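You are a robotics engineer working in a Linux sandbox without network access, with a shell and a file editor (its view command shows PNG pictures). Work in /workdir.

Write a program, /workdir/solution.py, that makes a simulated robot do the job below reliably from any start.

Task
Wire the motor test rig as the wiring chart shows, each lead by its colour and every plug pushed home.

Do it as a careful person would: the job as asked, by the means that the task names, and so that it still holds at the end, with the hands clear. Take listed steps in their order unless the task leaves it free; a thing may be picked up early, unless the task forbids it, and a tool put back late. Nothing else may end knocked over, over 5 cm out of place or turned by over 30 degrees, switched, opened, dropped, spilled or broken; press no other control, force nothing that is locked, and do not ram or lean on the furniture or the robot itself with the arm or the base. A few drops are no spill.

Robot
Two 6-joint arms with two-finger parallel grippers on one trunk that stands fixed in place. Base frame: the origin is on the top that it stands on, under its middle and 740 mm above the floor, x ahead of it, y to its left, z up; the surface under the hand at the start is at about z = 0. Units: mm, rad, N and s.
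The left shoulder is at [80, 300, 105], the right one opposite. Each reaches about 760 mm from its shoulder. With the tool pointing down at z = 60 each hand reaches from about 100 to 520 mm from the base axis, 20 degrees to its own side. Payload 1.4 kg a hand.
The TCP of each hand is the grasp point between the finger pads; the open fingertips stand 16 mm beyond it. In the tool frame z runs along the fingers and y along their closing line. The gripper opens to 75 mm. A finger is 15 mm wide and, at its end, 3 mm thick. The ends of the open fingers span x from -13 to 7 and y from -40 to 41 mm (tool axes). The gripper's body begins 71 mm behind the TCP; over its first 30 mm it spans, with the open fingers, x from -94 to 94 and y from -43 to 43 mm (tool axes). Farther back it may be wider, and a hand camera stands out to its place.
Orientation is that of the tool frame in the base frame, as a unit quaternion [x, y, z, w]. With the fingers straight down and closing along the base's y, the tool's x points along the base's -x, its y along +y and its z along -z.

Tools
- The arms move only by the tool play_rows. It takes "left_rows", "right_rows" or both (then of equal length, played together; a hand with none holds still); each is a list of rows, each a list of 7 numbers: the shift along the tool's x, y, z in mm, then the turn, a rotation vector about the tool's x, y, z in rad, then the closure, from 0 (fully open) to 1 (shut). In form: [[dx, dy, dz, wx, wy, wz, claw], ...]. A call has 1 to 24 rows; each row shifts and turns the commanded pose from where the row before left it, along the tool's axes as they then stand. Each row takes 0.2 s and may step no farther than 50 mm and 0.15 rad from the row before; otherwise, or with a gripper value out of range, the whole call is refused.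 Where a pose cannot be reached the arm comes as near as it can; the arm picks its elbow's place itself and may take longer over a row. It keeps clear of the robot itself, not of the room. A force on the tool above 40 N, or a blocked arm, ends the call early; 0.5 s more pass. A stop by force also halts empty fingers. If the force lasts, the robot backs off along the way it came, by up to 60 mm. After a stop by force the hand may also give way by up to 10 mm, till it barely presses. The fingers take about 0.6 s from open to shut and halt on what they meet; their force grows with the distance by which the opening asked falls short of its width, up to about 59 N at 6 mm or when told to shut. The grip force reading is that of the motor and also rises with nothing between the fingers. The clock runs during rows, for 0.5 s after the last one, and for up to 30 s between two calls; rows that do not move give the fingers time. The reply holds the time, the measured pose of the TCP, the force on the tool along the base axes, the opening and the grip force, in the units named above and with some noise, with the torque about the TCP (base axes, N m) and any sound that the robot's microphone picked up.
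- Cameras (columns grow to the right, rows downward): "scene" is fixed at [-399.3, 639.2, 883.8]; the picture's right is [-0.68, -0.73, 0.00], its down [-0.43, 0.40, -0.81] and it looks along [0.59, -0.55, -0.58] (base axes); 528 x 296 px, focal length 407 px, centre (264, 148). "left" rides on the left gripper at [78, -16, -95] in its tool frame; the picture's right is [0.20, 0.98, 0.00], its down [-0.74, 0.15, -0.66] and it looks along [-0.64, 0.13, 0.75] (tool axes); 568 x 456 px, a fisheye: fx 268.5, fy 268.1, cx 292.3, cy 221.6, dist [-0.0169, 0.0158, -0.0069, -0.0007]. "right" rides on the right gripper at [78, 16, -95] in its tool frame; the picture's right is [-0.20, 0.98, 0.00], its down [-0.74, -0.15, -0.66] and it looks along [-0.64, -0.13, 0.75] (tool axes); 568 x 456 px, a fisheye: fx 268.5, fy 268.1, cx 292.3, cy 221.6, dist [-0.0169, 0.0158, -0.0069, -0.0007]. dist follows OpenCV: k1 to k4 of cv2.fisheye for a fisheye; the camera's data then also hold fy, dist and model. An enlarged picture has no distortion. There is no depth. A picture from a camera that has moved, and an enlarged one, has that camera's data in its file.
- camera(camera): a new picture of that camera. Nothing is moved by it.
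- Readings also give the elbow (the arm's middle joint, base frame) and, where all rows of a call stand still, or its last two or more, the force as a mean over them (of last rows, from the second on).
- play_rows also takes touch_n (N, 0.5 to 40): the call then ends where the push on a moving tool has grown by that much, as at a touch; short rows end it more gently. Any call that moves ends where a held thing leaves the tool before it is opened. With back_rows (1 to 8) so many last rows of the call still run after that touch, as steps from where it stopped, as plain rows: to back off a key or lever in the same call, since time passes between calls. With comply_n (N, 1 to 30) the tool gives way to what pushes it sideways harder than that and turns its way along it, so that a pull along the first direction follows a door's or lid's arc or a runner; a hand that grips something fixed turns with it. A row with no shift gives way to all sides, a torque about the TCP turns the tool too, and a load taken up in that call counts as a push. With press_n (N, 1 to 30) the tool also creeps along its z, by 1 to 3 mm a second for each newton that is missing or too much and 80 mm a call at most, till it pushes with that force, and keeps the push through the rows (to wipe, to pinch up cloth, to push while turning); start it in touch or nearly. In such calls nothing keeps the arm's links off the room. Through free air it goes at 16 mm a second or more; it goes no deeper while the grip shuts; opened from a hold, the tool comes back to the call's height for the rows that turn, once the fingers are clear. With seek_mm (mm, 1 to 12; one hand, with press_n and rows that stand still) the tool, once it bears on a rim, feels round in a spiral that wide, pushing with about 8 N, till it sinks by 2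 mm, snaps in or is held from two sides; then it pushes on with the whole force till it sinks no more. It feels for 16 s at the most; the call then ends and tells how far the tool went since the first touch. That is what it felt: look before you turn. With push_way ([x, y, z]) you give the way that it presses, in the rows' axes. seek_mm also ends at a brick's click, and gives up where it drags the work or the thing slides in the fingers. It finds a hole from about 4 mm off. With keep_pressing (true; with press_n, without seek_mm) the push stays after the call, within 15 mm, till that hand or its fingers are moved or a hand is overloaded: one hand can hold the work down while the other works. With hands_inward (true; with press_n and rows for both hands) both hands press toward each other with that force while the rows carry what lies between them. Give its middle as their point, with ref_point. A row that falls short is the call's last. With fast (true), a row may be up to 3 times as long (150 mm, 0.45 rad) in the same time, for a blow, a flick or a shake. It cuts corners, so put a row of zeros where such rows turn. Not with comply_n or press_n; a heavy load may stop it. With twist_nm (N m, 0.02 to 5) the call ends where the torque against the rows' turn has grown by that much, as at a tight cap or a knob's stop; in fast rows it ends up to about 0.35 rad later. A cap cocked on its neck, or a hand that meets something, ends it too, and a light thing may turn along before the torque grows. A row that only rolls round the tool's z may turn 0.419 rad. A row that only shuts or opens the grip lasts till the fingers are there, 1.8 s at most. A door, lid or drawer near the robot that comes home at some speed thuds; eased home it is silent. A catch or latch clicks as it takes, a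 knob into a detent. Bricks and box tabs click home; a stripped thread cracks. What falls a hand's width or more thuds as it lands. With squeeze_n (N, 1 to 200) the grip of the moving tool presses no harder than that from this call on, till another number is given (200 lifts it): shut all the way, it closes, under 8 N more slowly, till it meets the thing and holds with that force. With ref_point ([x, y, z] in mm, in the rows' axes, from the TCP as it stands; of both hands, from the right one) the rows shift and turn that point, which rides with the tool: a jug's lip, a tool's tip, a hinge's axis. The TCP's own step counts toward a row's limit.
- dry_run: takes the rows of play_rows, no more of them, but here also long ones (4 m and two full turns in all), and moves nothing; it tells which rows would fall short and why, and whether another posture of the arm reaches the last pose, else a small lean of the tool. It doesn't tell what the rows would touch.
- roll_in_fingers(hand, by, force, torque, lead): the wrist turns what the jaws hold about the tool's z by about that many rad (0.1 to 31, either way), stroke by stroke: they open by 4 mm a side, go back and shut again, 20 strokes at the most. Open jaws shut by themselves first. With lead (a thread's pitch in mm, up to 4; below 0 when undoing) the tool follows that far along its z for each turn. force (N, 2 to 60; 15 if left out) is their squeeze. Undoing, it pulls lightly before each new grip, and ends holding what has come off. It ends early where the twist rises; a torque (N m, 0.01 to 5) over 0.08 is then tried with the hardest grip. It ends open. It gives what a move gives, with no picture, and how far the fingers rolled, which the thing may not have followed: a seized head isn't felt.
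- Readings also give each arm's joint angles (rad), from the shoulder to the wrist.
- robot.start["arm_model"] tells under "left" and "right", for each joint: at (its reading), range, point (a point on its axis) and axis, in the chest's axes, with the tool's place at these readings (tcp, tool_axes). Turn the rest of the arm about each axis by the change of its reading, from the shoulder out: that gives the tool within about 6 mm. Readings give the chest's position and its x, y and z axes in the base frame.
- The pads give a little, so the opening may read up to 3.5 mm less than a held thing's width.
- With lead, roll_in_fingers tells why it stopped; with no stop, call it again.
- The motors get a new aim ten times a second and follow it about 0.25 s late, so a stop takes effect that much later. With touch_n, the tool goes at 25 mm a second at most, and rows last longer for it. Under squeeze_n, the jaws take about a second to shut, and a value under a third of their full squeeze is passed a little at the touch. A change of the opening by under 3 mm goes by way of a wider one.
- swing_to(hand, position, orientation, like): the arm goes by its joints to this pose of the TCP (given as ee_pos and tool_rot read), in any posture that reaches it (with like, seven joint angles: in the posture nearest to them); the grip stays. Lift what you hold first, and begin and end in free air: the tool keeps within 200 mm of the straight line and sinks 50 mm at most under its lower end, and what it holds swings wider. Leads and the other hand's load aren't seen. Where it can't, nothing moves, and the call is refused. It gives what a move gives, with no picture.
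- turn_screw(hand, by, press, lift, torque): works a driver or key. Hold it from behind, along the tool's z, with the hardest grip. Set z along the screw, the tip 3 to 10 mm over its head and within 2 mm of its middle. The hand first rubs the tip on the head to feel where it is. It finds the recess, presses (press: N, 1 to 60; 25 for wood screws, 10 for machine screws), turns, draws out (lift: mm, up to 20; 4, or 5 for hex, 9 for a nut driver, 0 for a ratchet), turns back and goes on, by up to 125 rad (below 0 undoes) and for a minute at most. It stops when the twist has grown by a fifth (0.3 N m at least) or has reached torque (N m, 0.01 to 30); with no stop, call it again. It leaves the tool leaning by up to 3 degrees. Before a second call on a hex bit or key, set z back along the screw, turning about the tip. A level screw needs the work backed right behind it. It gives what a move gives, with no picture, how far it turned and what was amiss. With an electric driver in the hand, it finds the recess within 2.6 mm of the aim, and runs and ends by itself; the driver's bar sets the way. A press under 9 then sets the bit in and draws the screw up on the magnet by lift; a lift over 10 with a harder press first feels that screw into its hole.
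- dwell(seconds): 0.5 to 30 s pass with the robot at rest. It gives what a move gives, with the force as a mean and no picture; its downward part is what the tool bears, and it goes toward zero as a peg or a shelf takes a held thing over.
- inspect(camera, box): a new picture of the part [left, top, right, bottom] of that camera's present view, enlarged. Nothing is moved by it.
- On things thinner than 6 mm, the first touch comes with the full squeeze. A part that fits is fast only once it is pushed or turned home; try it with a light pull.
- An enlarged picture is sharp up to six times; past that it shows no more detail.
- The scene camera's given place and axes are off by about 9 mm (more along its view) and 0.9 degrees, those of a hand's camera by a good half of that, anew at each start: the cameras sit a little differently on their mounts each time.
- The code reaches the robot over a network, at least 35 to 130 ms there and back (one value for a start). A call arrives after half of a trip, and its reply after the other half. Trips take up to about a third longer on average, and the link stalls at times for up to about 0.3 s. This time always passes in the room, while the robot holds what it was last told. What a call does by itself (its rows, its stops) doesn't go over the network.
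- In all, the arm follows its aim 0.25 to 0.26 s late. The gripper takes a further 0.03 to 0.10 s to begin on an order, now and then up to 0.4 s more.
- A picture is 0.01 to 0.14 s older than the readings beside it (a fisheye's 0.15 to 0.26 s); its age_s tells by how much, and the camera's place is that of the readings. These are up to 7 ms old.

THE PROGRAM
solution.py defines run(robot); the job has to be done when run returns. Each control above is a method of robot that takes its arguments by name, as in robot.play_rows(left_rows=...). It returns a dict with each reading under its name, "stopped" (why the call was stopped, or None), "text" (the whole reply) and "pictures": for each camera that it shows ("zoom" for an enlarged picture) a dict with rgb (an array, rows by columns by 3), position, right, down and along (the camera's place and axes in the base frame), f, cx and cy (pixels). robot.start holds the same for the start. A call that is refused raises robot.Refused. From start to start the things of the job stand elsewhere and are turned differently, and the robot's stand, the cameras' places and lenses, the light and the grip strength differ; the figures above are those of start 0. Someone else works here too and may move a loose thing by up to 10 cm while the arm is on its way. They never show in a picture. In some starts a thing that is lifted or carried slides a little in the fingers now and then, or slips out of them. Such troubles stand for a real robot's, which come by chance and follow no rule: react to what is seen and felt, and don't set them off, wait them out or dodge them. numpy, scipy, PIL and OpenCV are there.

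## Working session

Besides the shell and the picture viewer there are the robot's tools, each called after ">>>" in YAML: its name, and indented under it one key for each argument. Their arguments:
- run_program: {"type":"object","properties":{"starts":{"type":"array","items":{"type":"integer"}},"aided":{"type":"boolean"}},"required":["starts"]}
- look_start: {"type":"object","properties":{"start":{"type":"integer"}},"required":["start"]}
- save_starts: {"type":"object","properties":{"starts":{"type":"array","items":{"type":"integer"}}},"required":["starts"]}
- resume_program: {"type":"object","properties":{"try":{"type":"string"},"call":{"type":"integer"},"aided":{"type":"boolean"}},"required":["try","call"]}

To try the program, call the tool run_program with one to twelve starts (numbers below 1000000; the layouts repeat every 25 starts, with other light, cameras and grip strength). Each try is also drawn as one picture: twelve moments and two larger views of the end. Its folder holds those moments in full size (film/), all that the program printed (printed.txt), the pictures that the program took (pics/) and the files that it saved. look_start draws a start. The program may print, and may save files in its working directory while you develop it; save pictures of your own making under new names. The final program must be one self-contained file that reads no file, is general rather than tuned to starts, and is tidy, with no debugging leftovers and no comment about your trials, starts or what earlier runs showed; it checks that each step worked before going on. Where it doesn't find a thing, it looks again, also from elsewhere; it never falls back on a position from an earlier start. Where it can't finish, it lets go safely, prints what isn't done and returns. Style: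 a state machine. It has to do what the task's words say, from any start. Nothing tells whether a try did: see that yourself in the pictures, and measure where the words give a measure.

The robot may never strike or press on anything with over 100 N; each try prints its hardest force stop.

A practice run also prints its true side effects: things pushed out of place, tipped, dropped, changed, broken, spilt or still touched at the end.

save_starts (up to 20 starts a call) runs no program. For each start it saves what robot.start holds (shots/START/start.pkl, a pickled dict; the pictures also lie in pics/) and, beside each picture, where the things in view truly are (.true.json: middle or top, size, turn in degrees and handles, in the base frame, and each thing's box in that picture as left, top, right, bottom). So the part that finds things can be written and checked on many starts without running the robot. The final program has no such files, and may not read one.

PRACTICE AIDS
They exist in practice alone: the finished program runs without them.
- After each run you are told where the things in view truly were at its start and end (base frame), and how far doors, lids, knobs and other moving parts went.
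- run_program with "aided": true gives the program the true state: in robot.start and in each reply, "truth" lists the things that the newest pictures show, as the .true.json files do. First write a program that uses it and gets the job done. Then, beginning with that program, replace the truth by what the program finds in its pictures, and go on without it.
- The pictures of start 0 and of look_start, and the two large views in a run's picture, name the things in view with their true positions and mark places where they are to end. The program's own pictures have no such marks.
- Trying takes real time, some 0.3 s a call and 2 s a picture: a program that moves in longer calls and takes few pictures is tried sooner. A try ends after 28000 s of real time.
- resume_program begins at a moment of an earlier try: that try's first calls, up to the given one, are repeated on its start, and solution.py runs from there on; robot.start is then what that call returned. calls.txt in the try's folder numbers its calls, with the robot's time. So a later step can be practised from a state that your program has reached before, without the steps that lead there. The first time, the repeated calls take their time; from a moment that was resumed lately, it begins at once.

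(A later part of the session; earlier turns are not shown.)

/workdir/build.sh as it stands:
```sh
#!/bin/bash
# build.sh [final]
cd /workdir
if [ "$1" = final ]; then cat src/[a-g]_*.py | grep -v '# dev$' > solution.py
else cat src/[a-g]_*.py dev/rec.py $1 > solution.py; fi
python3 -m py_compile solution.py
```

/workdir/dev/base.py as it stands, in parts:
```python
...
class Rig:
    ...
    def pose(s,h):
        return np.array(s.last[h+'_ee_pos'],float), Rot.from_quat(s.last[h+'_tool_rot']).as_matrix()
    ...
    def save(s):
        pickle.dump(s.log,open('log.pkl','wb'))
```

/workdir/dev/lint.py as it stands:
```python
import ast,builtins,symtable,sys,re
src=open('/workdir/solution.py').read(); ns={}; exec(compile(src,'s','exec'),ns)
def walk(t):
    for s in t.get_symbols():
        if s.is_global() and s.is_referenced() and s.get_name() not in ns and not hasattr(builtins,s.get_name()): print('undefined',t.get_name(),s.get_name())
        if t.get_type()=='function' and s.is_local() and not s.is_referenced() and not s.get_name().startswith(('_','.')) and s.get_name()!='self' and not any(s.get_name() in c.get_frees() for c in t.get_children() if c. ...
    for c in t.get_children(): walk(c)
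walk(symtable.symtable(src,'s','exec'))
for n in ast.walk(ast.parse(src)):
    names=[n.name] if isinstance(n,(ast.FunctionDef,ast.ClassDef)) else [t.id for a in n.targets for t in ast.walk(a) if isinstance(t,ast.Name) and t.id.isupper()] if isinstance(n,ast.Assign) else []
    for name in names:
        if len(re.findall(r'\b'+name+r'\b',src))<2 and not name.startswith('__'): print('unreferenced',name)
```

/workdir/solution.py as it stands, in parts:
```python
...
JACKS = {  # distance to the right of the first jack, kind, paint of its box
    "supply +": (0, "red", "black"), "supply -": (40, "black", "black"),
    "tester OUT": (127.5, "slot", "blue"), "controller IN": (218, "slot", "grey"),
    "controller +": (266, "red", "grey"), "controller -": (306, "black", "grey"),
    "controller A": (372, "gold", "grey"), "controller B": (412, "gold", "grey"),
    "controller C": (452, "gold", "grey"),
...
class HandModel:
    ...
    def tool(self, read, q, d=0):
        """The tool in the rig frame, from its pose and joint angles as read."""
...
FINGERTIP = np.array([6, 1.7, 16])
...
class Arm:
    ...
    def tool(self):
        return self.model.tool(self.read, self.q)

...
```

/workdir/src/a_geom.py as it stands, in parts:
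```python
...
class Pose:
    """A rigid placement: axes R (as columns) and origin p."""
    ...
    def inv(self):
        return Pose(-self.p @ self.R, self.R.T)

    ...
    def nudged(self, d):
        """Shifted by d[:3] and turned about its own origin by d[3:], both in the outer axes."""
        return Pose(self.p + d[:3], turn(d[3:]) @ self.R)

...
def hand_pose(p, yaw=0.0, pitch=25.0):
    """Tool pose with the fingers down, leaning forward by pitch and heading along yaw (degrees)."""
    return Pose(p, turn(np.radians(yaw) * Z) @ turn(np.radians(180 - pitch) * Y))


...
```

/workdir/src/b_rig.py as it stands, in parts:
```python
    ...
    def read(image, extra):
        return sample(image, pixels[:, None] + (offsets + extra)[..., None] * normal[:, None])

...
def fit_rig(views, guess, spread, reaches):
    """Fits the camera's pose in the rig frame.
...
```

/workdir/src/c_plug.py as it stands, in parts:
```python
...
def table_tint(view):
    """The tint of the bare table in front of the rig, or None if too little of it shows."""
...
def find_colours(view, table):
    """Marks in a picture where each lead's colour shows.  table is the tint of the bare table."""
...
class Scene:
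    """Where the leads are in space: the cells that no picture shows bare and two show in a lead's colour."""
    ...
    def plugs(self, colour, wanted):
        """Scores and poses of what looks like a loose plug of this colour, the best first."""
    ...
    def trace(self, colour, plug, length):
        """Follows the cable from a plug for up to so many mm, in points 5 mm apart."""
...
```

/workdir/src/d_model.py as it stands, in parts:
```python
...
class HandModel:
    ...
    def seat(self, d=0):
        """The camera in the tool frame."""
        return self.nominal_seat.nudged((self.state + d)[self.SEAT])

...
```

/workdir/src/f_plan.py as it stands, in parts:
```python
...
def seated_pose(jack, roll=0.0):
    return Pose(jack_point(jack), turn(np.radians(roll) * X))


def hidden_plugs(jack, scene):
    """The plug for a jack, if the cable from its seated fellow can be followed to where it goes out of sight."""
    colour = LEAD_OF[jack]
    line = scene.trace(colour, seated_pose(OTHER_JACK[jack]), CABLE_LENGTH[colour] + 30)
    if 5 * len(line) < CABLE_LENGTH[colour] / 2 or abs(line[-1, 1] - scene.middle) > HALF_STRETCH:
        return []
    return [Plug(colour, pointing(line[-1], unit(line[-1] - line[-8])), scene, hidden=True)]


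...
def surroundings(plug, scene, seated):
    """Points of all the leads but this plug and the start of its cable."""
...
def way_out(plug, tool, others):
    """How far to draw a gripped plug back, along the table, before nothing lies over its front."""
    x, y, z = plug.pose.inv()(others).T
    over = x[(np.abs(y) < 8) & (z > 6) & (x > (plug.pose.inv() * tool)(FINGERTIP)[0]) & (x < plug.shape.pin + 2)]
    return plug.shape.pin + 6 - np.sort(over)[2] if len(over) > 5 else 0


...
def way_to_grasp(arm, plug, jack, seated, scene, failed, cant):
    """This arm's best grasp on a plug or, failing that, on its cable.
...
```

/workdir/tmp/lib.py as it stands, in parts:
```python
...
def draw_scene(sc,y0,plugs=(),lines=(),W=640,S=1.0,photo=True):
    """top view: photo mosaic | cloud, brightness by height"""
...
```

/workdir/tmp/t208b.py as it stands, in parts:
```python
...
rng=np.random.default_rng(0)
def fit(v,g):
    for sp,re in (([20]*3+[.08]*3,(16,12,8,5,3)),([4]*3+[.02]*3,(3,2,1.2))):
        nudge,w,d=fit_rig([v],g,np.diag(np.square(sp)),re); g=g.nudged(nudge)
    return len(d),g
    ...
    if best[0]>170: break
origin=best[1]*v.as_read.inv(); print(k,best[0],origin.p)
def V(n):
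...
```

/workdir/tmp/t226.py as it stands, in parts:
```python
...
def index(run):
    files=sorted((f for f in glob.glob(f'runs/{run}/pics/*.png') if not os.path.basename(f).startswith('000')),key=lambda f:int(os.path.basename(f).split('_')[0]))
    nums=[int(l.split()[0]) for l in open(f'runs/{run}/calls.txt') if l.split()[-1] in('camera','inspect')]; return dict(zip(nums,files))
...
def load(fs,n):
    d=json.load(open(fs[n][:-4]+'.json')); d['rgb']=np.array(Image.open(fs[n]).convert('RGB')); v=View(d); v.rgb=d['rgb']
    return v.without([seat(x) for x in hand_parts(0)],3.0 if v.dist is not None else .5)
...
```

View /workdir/tmp/a.png

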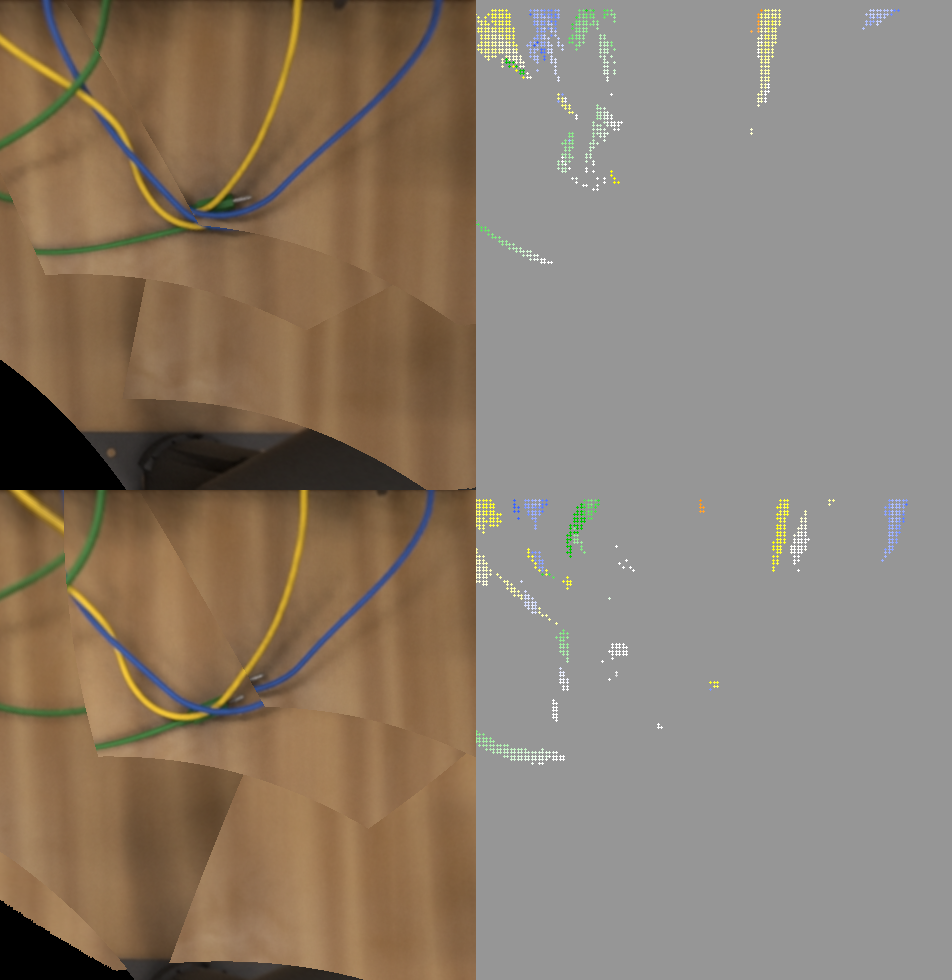

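```bash
cd /workdir; python3 - <<'E'
s=open('tmp/t208b.py').read()
a=s.index("origin=best[1]"); b=s.index("out=[]")
s=s[:a]+'''O=Pose((-447,-195,0)); M=(O*v.as_read).inv()*best[1]; print(M.p,np.degrees(Rotation.from_matrix(M.R).as_rotvec()))
def V(n):
    v=load(fs,n); g=O*v.as_read*M
    v.n,v.camera=max((fit(v,g.nudged((k>0)*rng.normal(size=6)*(6,8,5,.02,.02,.03))) for k in range(25)),key=lambda t:t[0]); find_colours(v,table_tint(v)); return v
'''+s[b:]
open('tmp/t208b.py','w').write(s)
E
timeout 100 python3 tmp/t208b.py
```

```text
[42.76  3.82 -0.72] [ 0.66 -2.48  3.86]
[(178, array([-212., -451.,  205.])), (98, array([-291., -346.,  227.])), (99, array([-308., -545.,  222.])), (129, array([-195., -533.,  214.]))]
[]
1 [ -35.8 -452.    46. ] []
[(173, array([-213., -477.,  208.])), (88, array([-345., -356.,  242.])), (172, array([-340., -601.,  229.])), (127, array([-198., -555.,  216.]))]
[(np.float64(0.33), array([ -38., -421.,   73.]))]
1 [ -35.8 -452.    46. ] []
```

View /workdir/tmp/a.png

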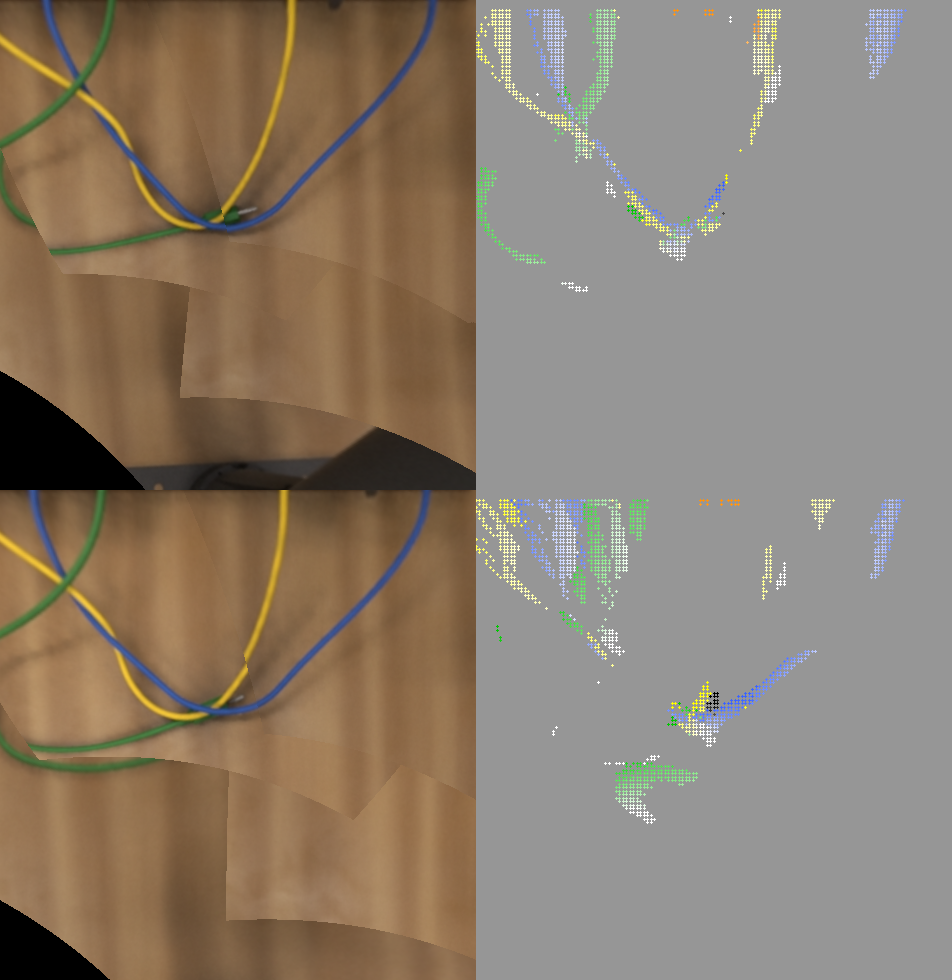

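```bash
cd /workdir; cat > tmp/t208b.py <<'E'
__name__='x'; exec(open('/workdir/tmp/t226.py').read())
rng=np.random.default_rng(0)
def fit(v,g):
    for sp,re in (([12]*3+[.05]*3,(12,8,5,3)),([4]*3+[.02]*3,(3,2,1.2))):
        nudge,w,d=fit_rig([v],g,np.diag(np.square(sp)),re); g=g.nudged(nudge)
    return len(d),g
fs=index('030_start208'); S=seat.inv()
PL=[((-105, 0, 140), 10), ((-225, 95, 150), 14), ((-225, -95, 150), 14),((-105,-80,135),10)]
out=[]
for ns in ((696,698,700,702),(674,676,678,680)):
    vs=[load(fs,n) for n in ns]; best=None
    for k in range(3):
        for m in range(-580,-460,12):
            n,g=fit(vs[0],hand_pose(np.array(PL[0][0])+k*np.array([-18,0,-12])+m*Y,0,10)*S)
            if best is None or n>best[0]: best=(n,g,k,m)
    n,g,k,m=best; m=(g*seat).p[1]; print(n,k,m,(g*seat).p)
    for j,(v,(p,pitch)) in enumerate(zip(vs,PL)):
        g0=hand_pose(np.array(p)+(j<3)*k*np.array([-18,0,-12])+m*Y,0,pitch)*S
        v.n,v.camera=max((fit(v,g0.nudged((i>0)*rng.normal(size=6)*(6,6,6,.02,.02,.02))) for i in range(12)),key=lambda t:t[0]); find_colours(v,table_tint(v))
    print([(v.n,(v.camera*seat).p.round()) for v in vs])
    sc=Scene(vs,(-345,m-300,2),(3,m+300,95)); print([(round(s,2),p.p.round()) for s,p in sc.plugs('green',1)])
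    line=sc.trace('green',seated_pose('controller C'),460); h=hidden_plugs('motor 2',sc); print(len(line),line[-1],[(p.pose.p,np.degrees(p.pose.heading),np.degrees(p.pose.slope),len(p.line),p.line[:14:2].round().tolist()) for p in h])
    out.append(np.hstack(draw_scene(sc,-320,[('green',p.pose) for p in h],[line],W=340,S=1.4)))
Image.fromarray(np.vstack(out)).save('tmp/a.png')
E
timeout 100 python3 tmp/t208b.py
```

```text
259 1 -510.15039616484 [-114.95 -510.15  122.27]
[(262, array([-115., -510.,  122.])), (24, array([-239., -424.,  141.])), (167, array([-231., -607.,  140.])), (198, array([ -95., -591.,  135.]))]
[]
20 [-116.7  -432.95   64.74] []
248 1 -535.4021952991959 [-113.56 -535.4   127.75]
[(249, array([-113., -535.,  128.])), (26, array([-228., -455.,  139.])), (178, array([-244., -625.,  146.])), (169, array([ -96., -615.,  137.]))]
[]
12 [ -88.74 -449.71   57.88] []
```

View /workdir/tmp/a.png

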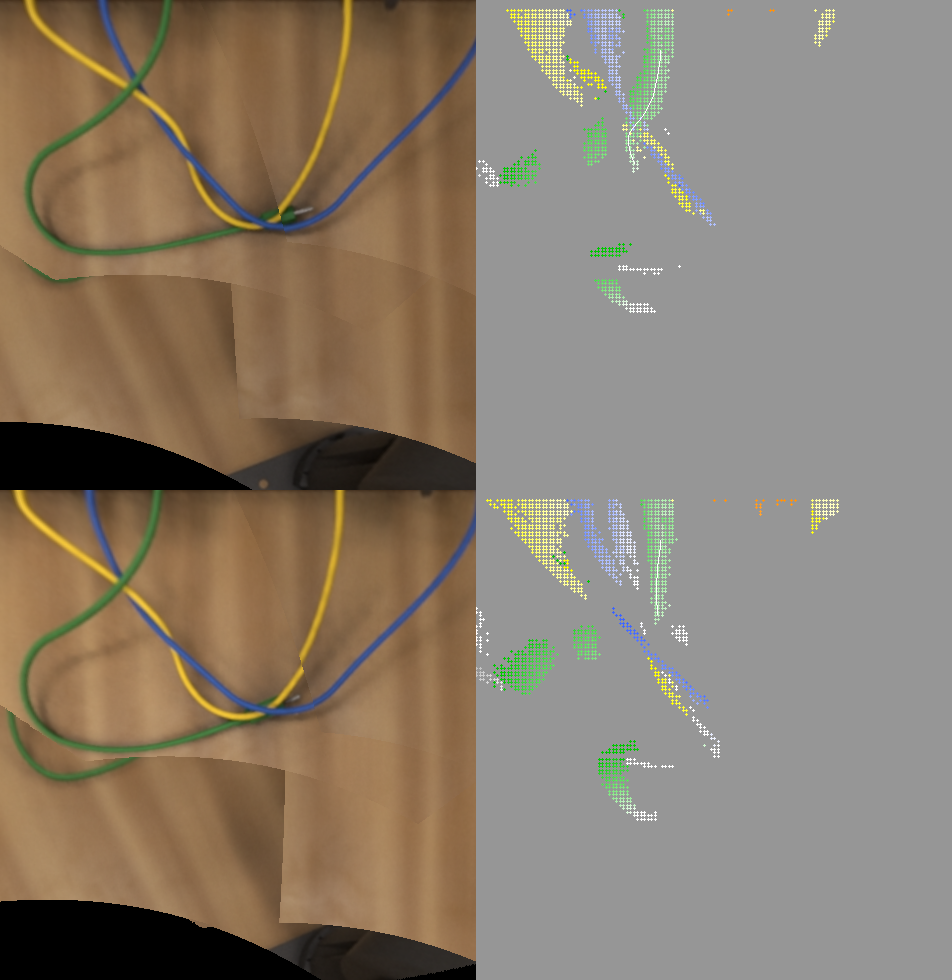

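```bash
cd /workdir; python3 - <<'E'
s=open('tmp/t208b.py').read()
s=s.replace("        v.n,v.camera=max(","        if j==1: g0=Pose(g.p+v.as_read.p-vs[0].as_read.p,v.as_read.R@vs[0].as_read.R.T@g.R)\n        v.n,v.camera=max(").replace("range(12)","range(12+60*(j==1))")
open('tmp/t208b.py','w').write(s)
E
timeout 100 python3 tmp/t208b.py
```

```text
259 1 -510.15039616484 [-114.95 -510.15  122.27]
[(262, array([-115., -510.,  122.])), (165, array([-241., -419.,  135.])), (169, array([-232., -607.,  139.])), (201, array([ -95., -591.,  135.]))]
[]
77 [-155.34 -531.85   10.46] [(array([-155.34, -531.85,   10.46]), np.float64(-79.99254738280138), np.float64(10.6132629704522), 43, [[-161.0, -497.0, 4.0], [-164.0, -488.0, 5.0], [-168.0, -478.0, 7.0], [-171.0, -469.0, 7.0], [-172.0, -459.0, 6.0], [-174.0, -449.0, 5.0], [-176.0, -440.0, 4.0]])]
248 1 -535.4021952991959 [-113.56 -535.4   127.75]
[(249, array([-113., -535.,  128.])), (162, array([-237., -445.,  137.])), (180, array([-244., -625.,  145.])), (169, array([ -96., -615.,  137.]))]
[(np.float32(0.63), array([-153., -519.,    5.]))]
77 [-156.92 -521.05    7.33] [(array([-156.92, -521.05,    7.33]), np.float64(-71.85960876728642), np.float64(0.9809103011909107), 43, [[-168.0, -487.0, 7.0], [-171.0, -477.0, 6.0], [-174.0, -468.0, 5.0], [-177.0, -458.0, 5.0], [-180.0, -449.0, 5.0], [-183.0, -439.0, 5.0], [-184.0, -429.0, 5.0]])]
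```

View /workdir/tmp/a.png

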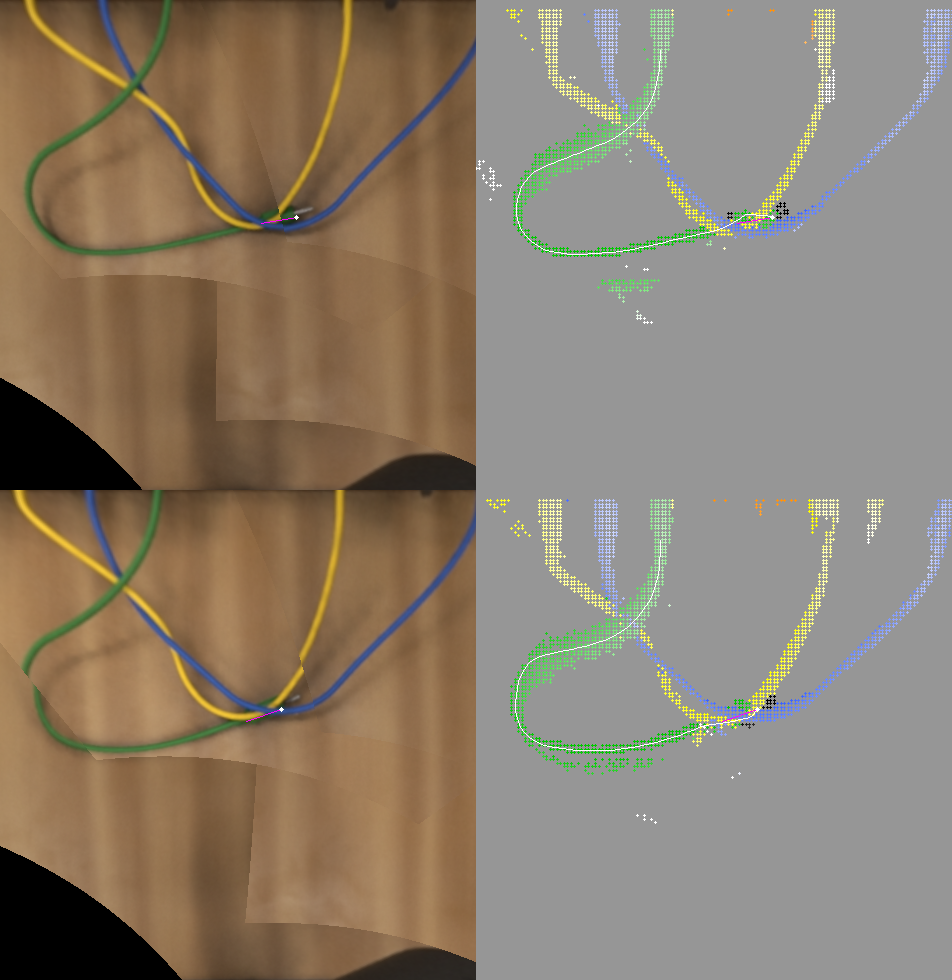

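```bash
cd /workdir; sed -i 's|if 5 \* len(line) < CABLE_LENGTH\[colour\] / 2 or|if 5 * len(line) < 0.6 * CABLE_LENGTH[colour] or|' src/f_plan.py; ./build.sh final; awk 'length>124' solution.py; diff old/solution_final_v31.py solution.py; grep -n "note(\|# dev\|open(" solution.py; python3 dev/lint.py 2>&1 | tail -14
cat > tmp/t208c.py <<'E'
exec(open('/workdir/tmp/t208b.py').read())
import solution as S_
# grasp planning for the guessed plug with a stand-in arm that reaches everything
class A:
    side=-1
    def reaches(s,*a,**k): return True
    def effort(s,t): return 0
p=h[0]; seated=set(JACKS)-{'motor 2'}
for jack in ('motor 2',None):
    w=way_to_grasp(A(),p,jack,seated,sc,[],0); print(jack,round(w.cost,1),w.on_body,w.to_plug_in,w.tool(FINGERTIP*(1,0,1)),way_out(p,w.tool,surroundings(p,sc,seated)))
E
PYTHONPATH=/workdir timeout 100 python3 tmp/t208c.py | tail -2; cp solution.py old/solution_final_v32.py; cp -r src old/src_v32
```

```text
625a626,640
> def turned_about(colour, plug):
>     """The same body with its pin at the other end."""
>     return plug * Pose(-shape_of(colour).body * X, turn(np.pi * Z))
> 
> 
> def confirm(views, close, colour, guess):
>     """A plug's pose with the help of pictures from close by, or None if they do not show it either way round."""
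>     for least in (0.3, 0.45):
>         plug, _ = settle(views + close, colour, guess)
>         if likeness(close, colour, plug(-shape_of(colour).body / 2 * X)[None], plug.R.T[:1])[0] >= least:
>             return plug
>         guess = turned_about(colour, plug)
>     return None
> 
> 
692c707
<             turned = plug * Pose(-shape.body * X, turn(np.pi * Z))
---
>             turned = turned_about(colour, plug)
1059a1075
> HALF_STRETCH = 190  # how far along the rig a scene is good, from its middle
1078c1094
<     """A loose plug: its pose, the scene that showed it, and its cable as far as that could be followed."""
---
>     """A loose plug: its pose, the scene that showed it, and its cable as far as that could be followed.
1080,1081c1096,1100
<     def __init__(self, colour, pose, scene):
<         self.colour, self.shape, self.pose, self.scene = colour, shape_of(colour), pose, scene
---
>     Of a hidden one only the cable was seen, and its pose is a guess.
>     """
> 
>     def __init__(self, colour, pose, scene, hidden=False):
>         self.colour, self.shape, self.pose, self.scene, self.hidden = colour, shape_of(colour), pose, scene, hidden
1100a1120,1128
> def hidden_plugs(jack, scene):
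>     """The plug for a jack, if the cable from its seated fellow can be followed to where it goes out of sight."""
>     colour = LEAD_OF[jack]
>     line = scene.trace(colour, seated_pose(OTHER_JACK[jack]), CABLE_LENGTH[colour] + 30)
>     if 5 * len(line) < 0.6 * CABLE_LENGTH[colour] or abs(line[-1, 1] - scene.middle) > HALF_STRETCH:
>         return []
>     return [Plug(colour, pointing(line[-1], unit(line[-1] - line[-8])), scene, hidden=True)]
> 
> 
1206c1234,1235
<     handles = [(0.25 * (back - 6), plug.pose * Pose((back - shape.body) * X), shape.half) for back in (6, 9, 13, 17, 21)]
---
>     handles = [(0.25 * (back - 6), plug.pose * Pose((back - shape.body) * X), shape.half)
>                for back in (6, 9, 13, 17, 21) if not plug.hidden]
1367d1395
< HALF_STRETCH = 190
1496c1524
<             least = 0.45 - 0.03 * min(4, self.tries["search"])
---
>             least = 0.45 - 0.03 * min(2, self.tries["search"])
1498a1527,1528
>             if wanted == 1 and self.tries["search"] > 2:
>                 seen += hidden_plugs(self.open_jacks(colour)[0], scene)
1502c1532,1533
<             for plug in sorted(seen[:wanted] + kept, key=lambda plug: (plug.scene not in self.scenes, plug.off_middle)):
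---
>             for plug in sorted(seen[:wanted] + kept,
>                                key=lambda plug: (plug.hidden, plug.scene not in self.scenes, plug.off_middle)):
1712,1714c1743,1744
<         pose, _ = settle(plug.scene.views + [steep, view], plug.colour, plug.pose)
<         there = likeness([steep, view], plug.colour, pose(-plug.shape.body / 2 * X)[None], pose.R.T[:1])[0]
<         if there < 0.3:
---
>         pose = plug.pose if plug.hidden else confirm(plug.scene.views, [steep, view], plug.colour, plug.pose)
>         if pose is None:
1718c1748
<         close = Plug(plug.colour, pose, near)
---
>         close = Plug(plug.colour, pose, near, plug.hidden)
unused find_colours share
unused fit_plug colour
unused misses d
unused taken points
unused hand_parts opening
unused look seat
unused look covers
unused way_past seated
unused way_past over
unused distrust tool
unused taken leads
unused rest leads
unused __init__ robot
unused note_plugs least
Traceback (most recent call last):
  File "/workdir/tmp/t208c.py", line 1, in <module>
    exec(open('/workdir/tmp/t208b.py').read())
    ~~~~^^^^^^^^^^^^^^^^^^^^^^^^^^^^^^^^^^^^^^
  File "<string>", line 1, in <module>
  File "<string>", line 1, in <module>
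  File "<string>", line 3, in <module>
  File "<string>", line 12, in <module>
ModuleNotFoundError: No module named 'cv2'
```

```bash
cd /workdir; sed -i '/import solution/d' tmp/t208c.py; timeout 100 python3 tmp/t208c.py | tail -2; python3 -c "import solution; print('imports')"
```

```text
motor 2 13.6 False False [-175.37 -463.2     0.8 ] 69.30836737871601
None 8.6 False False [-175.37 -463.2     0.8 ] 69.30836737871601
imports
```

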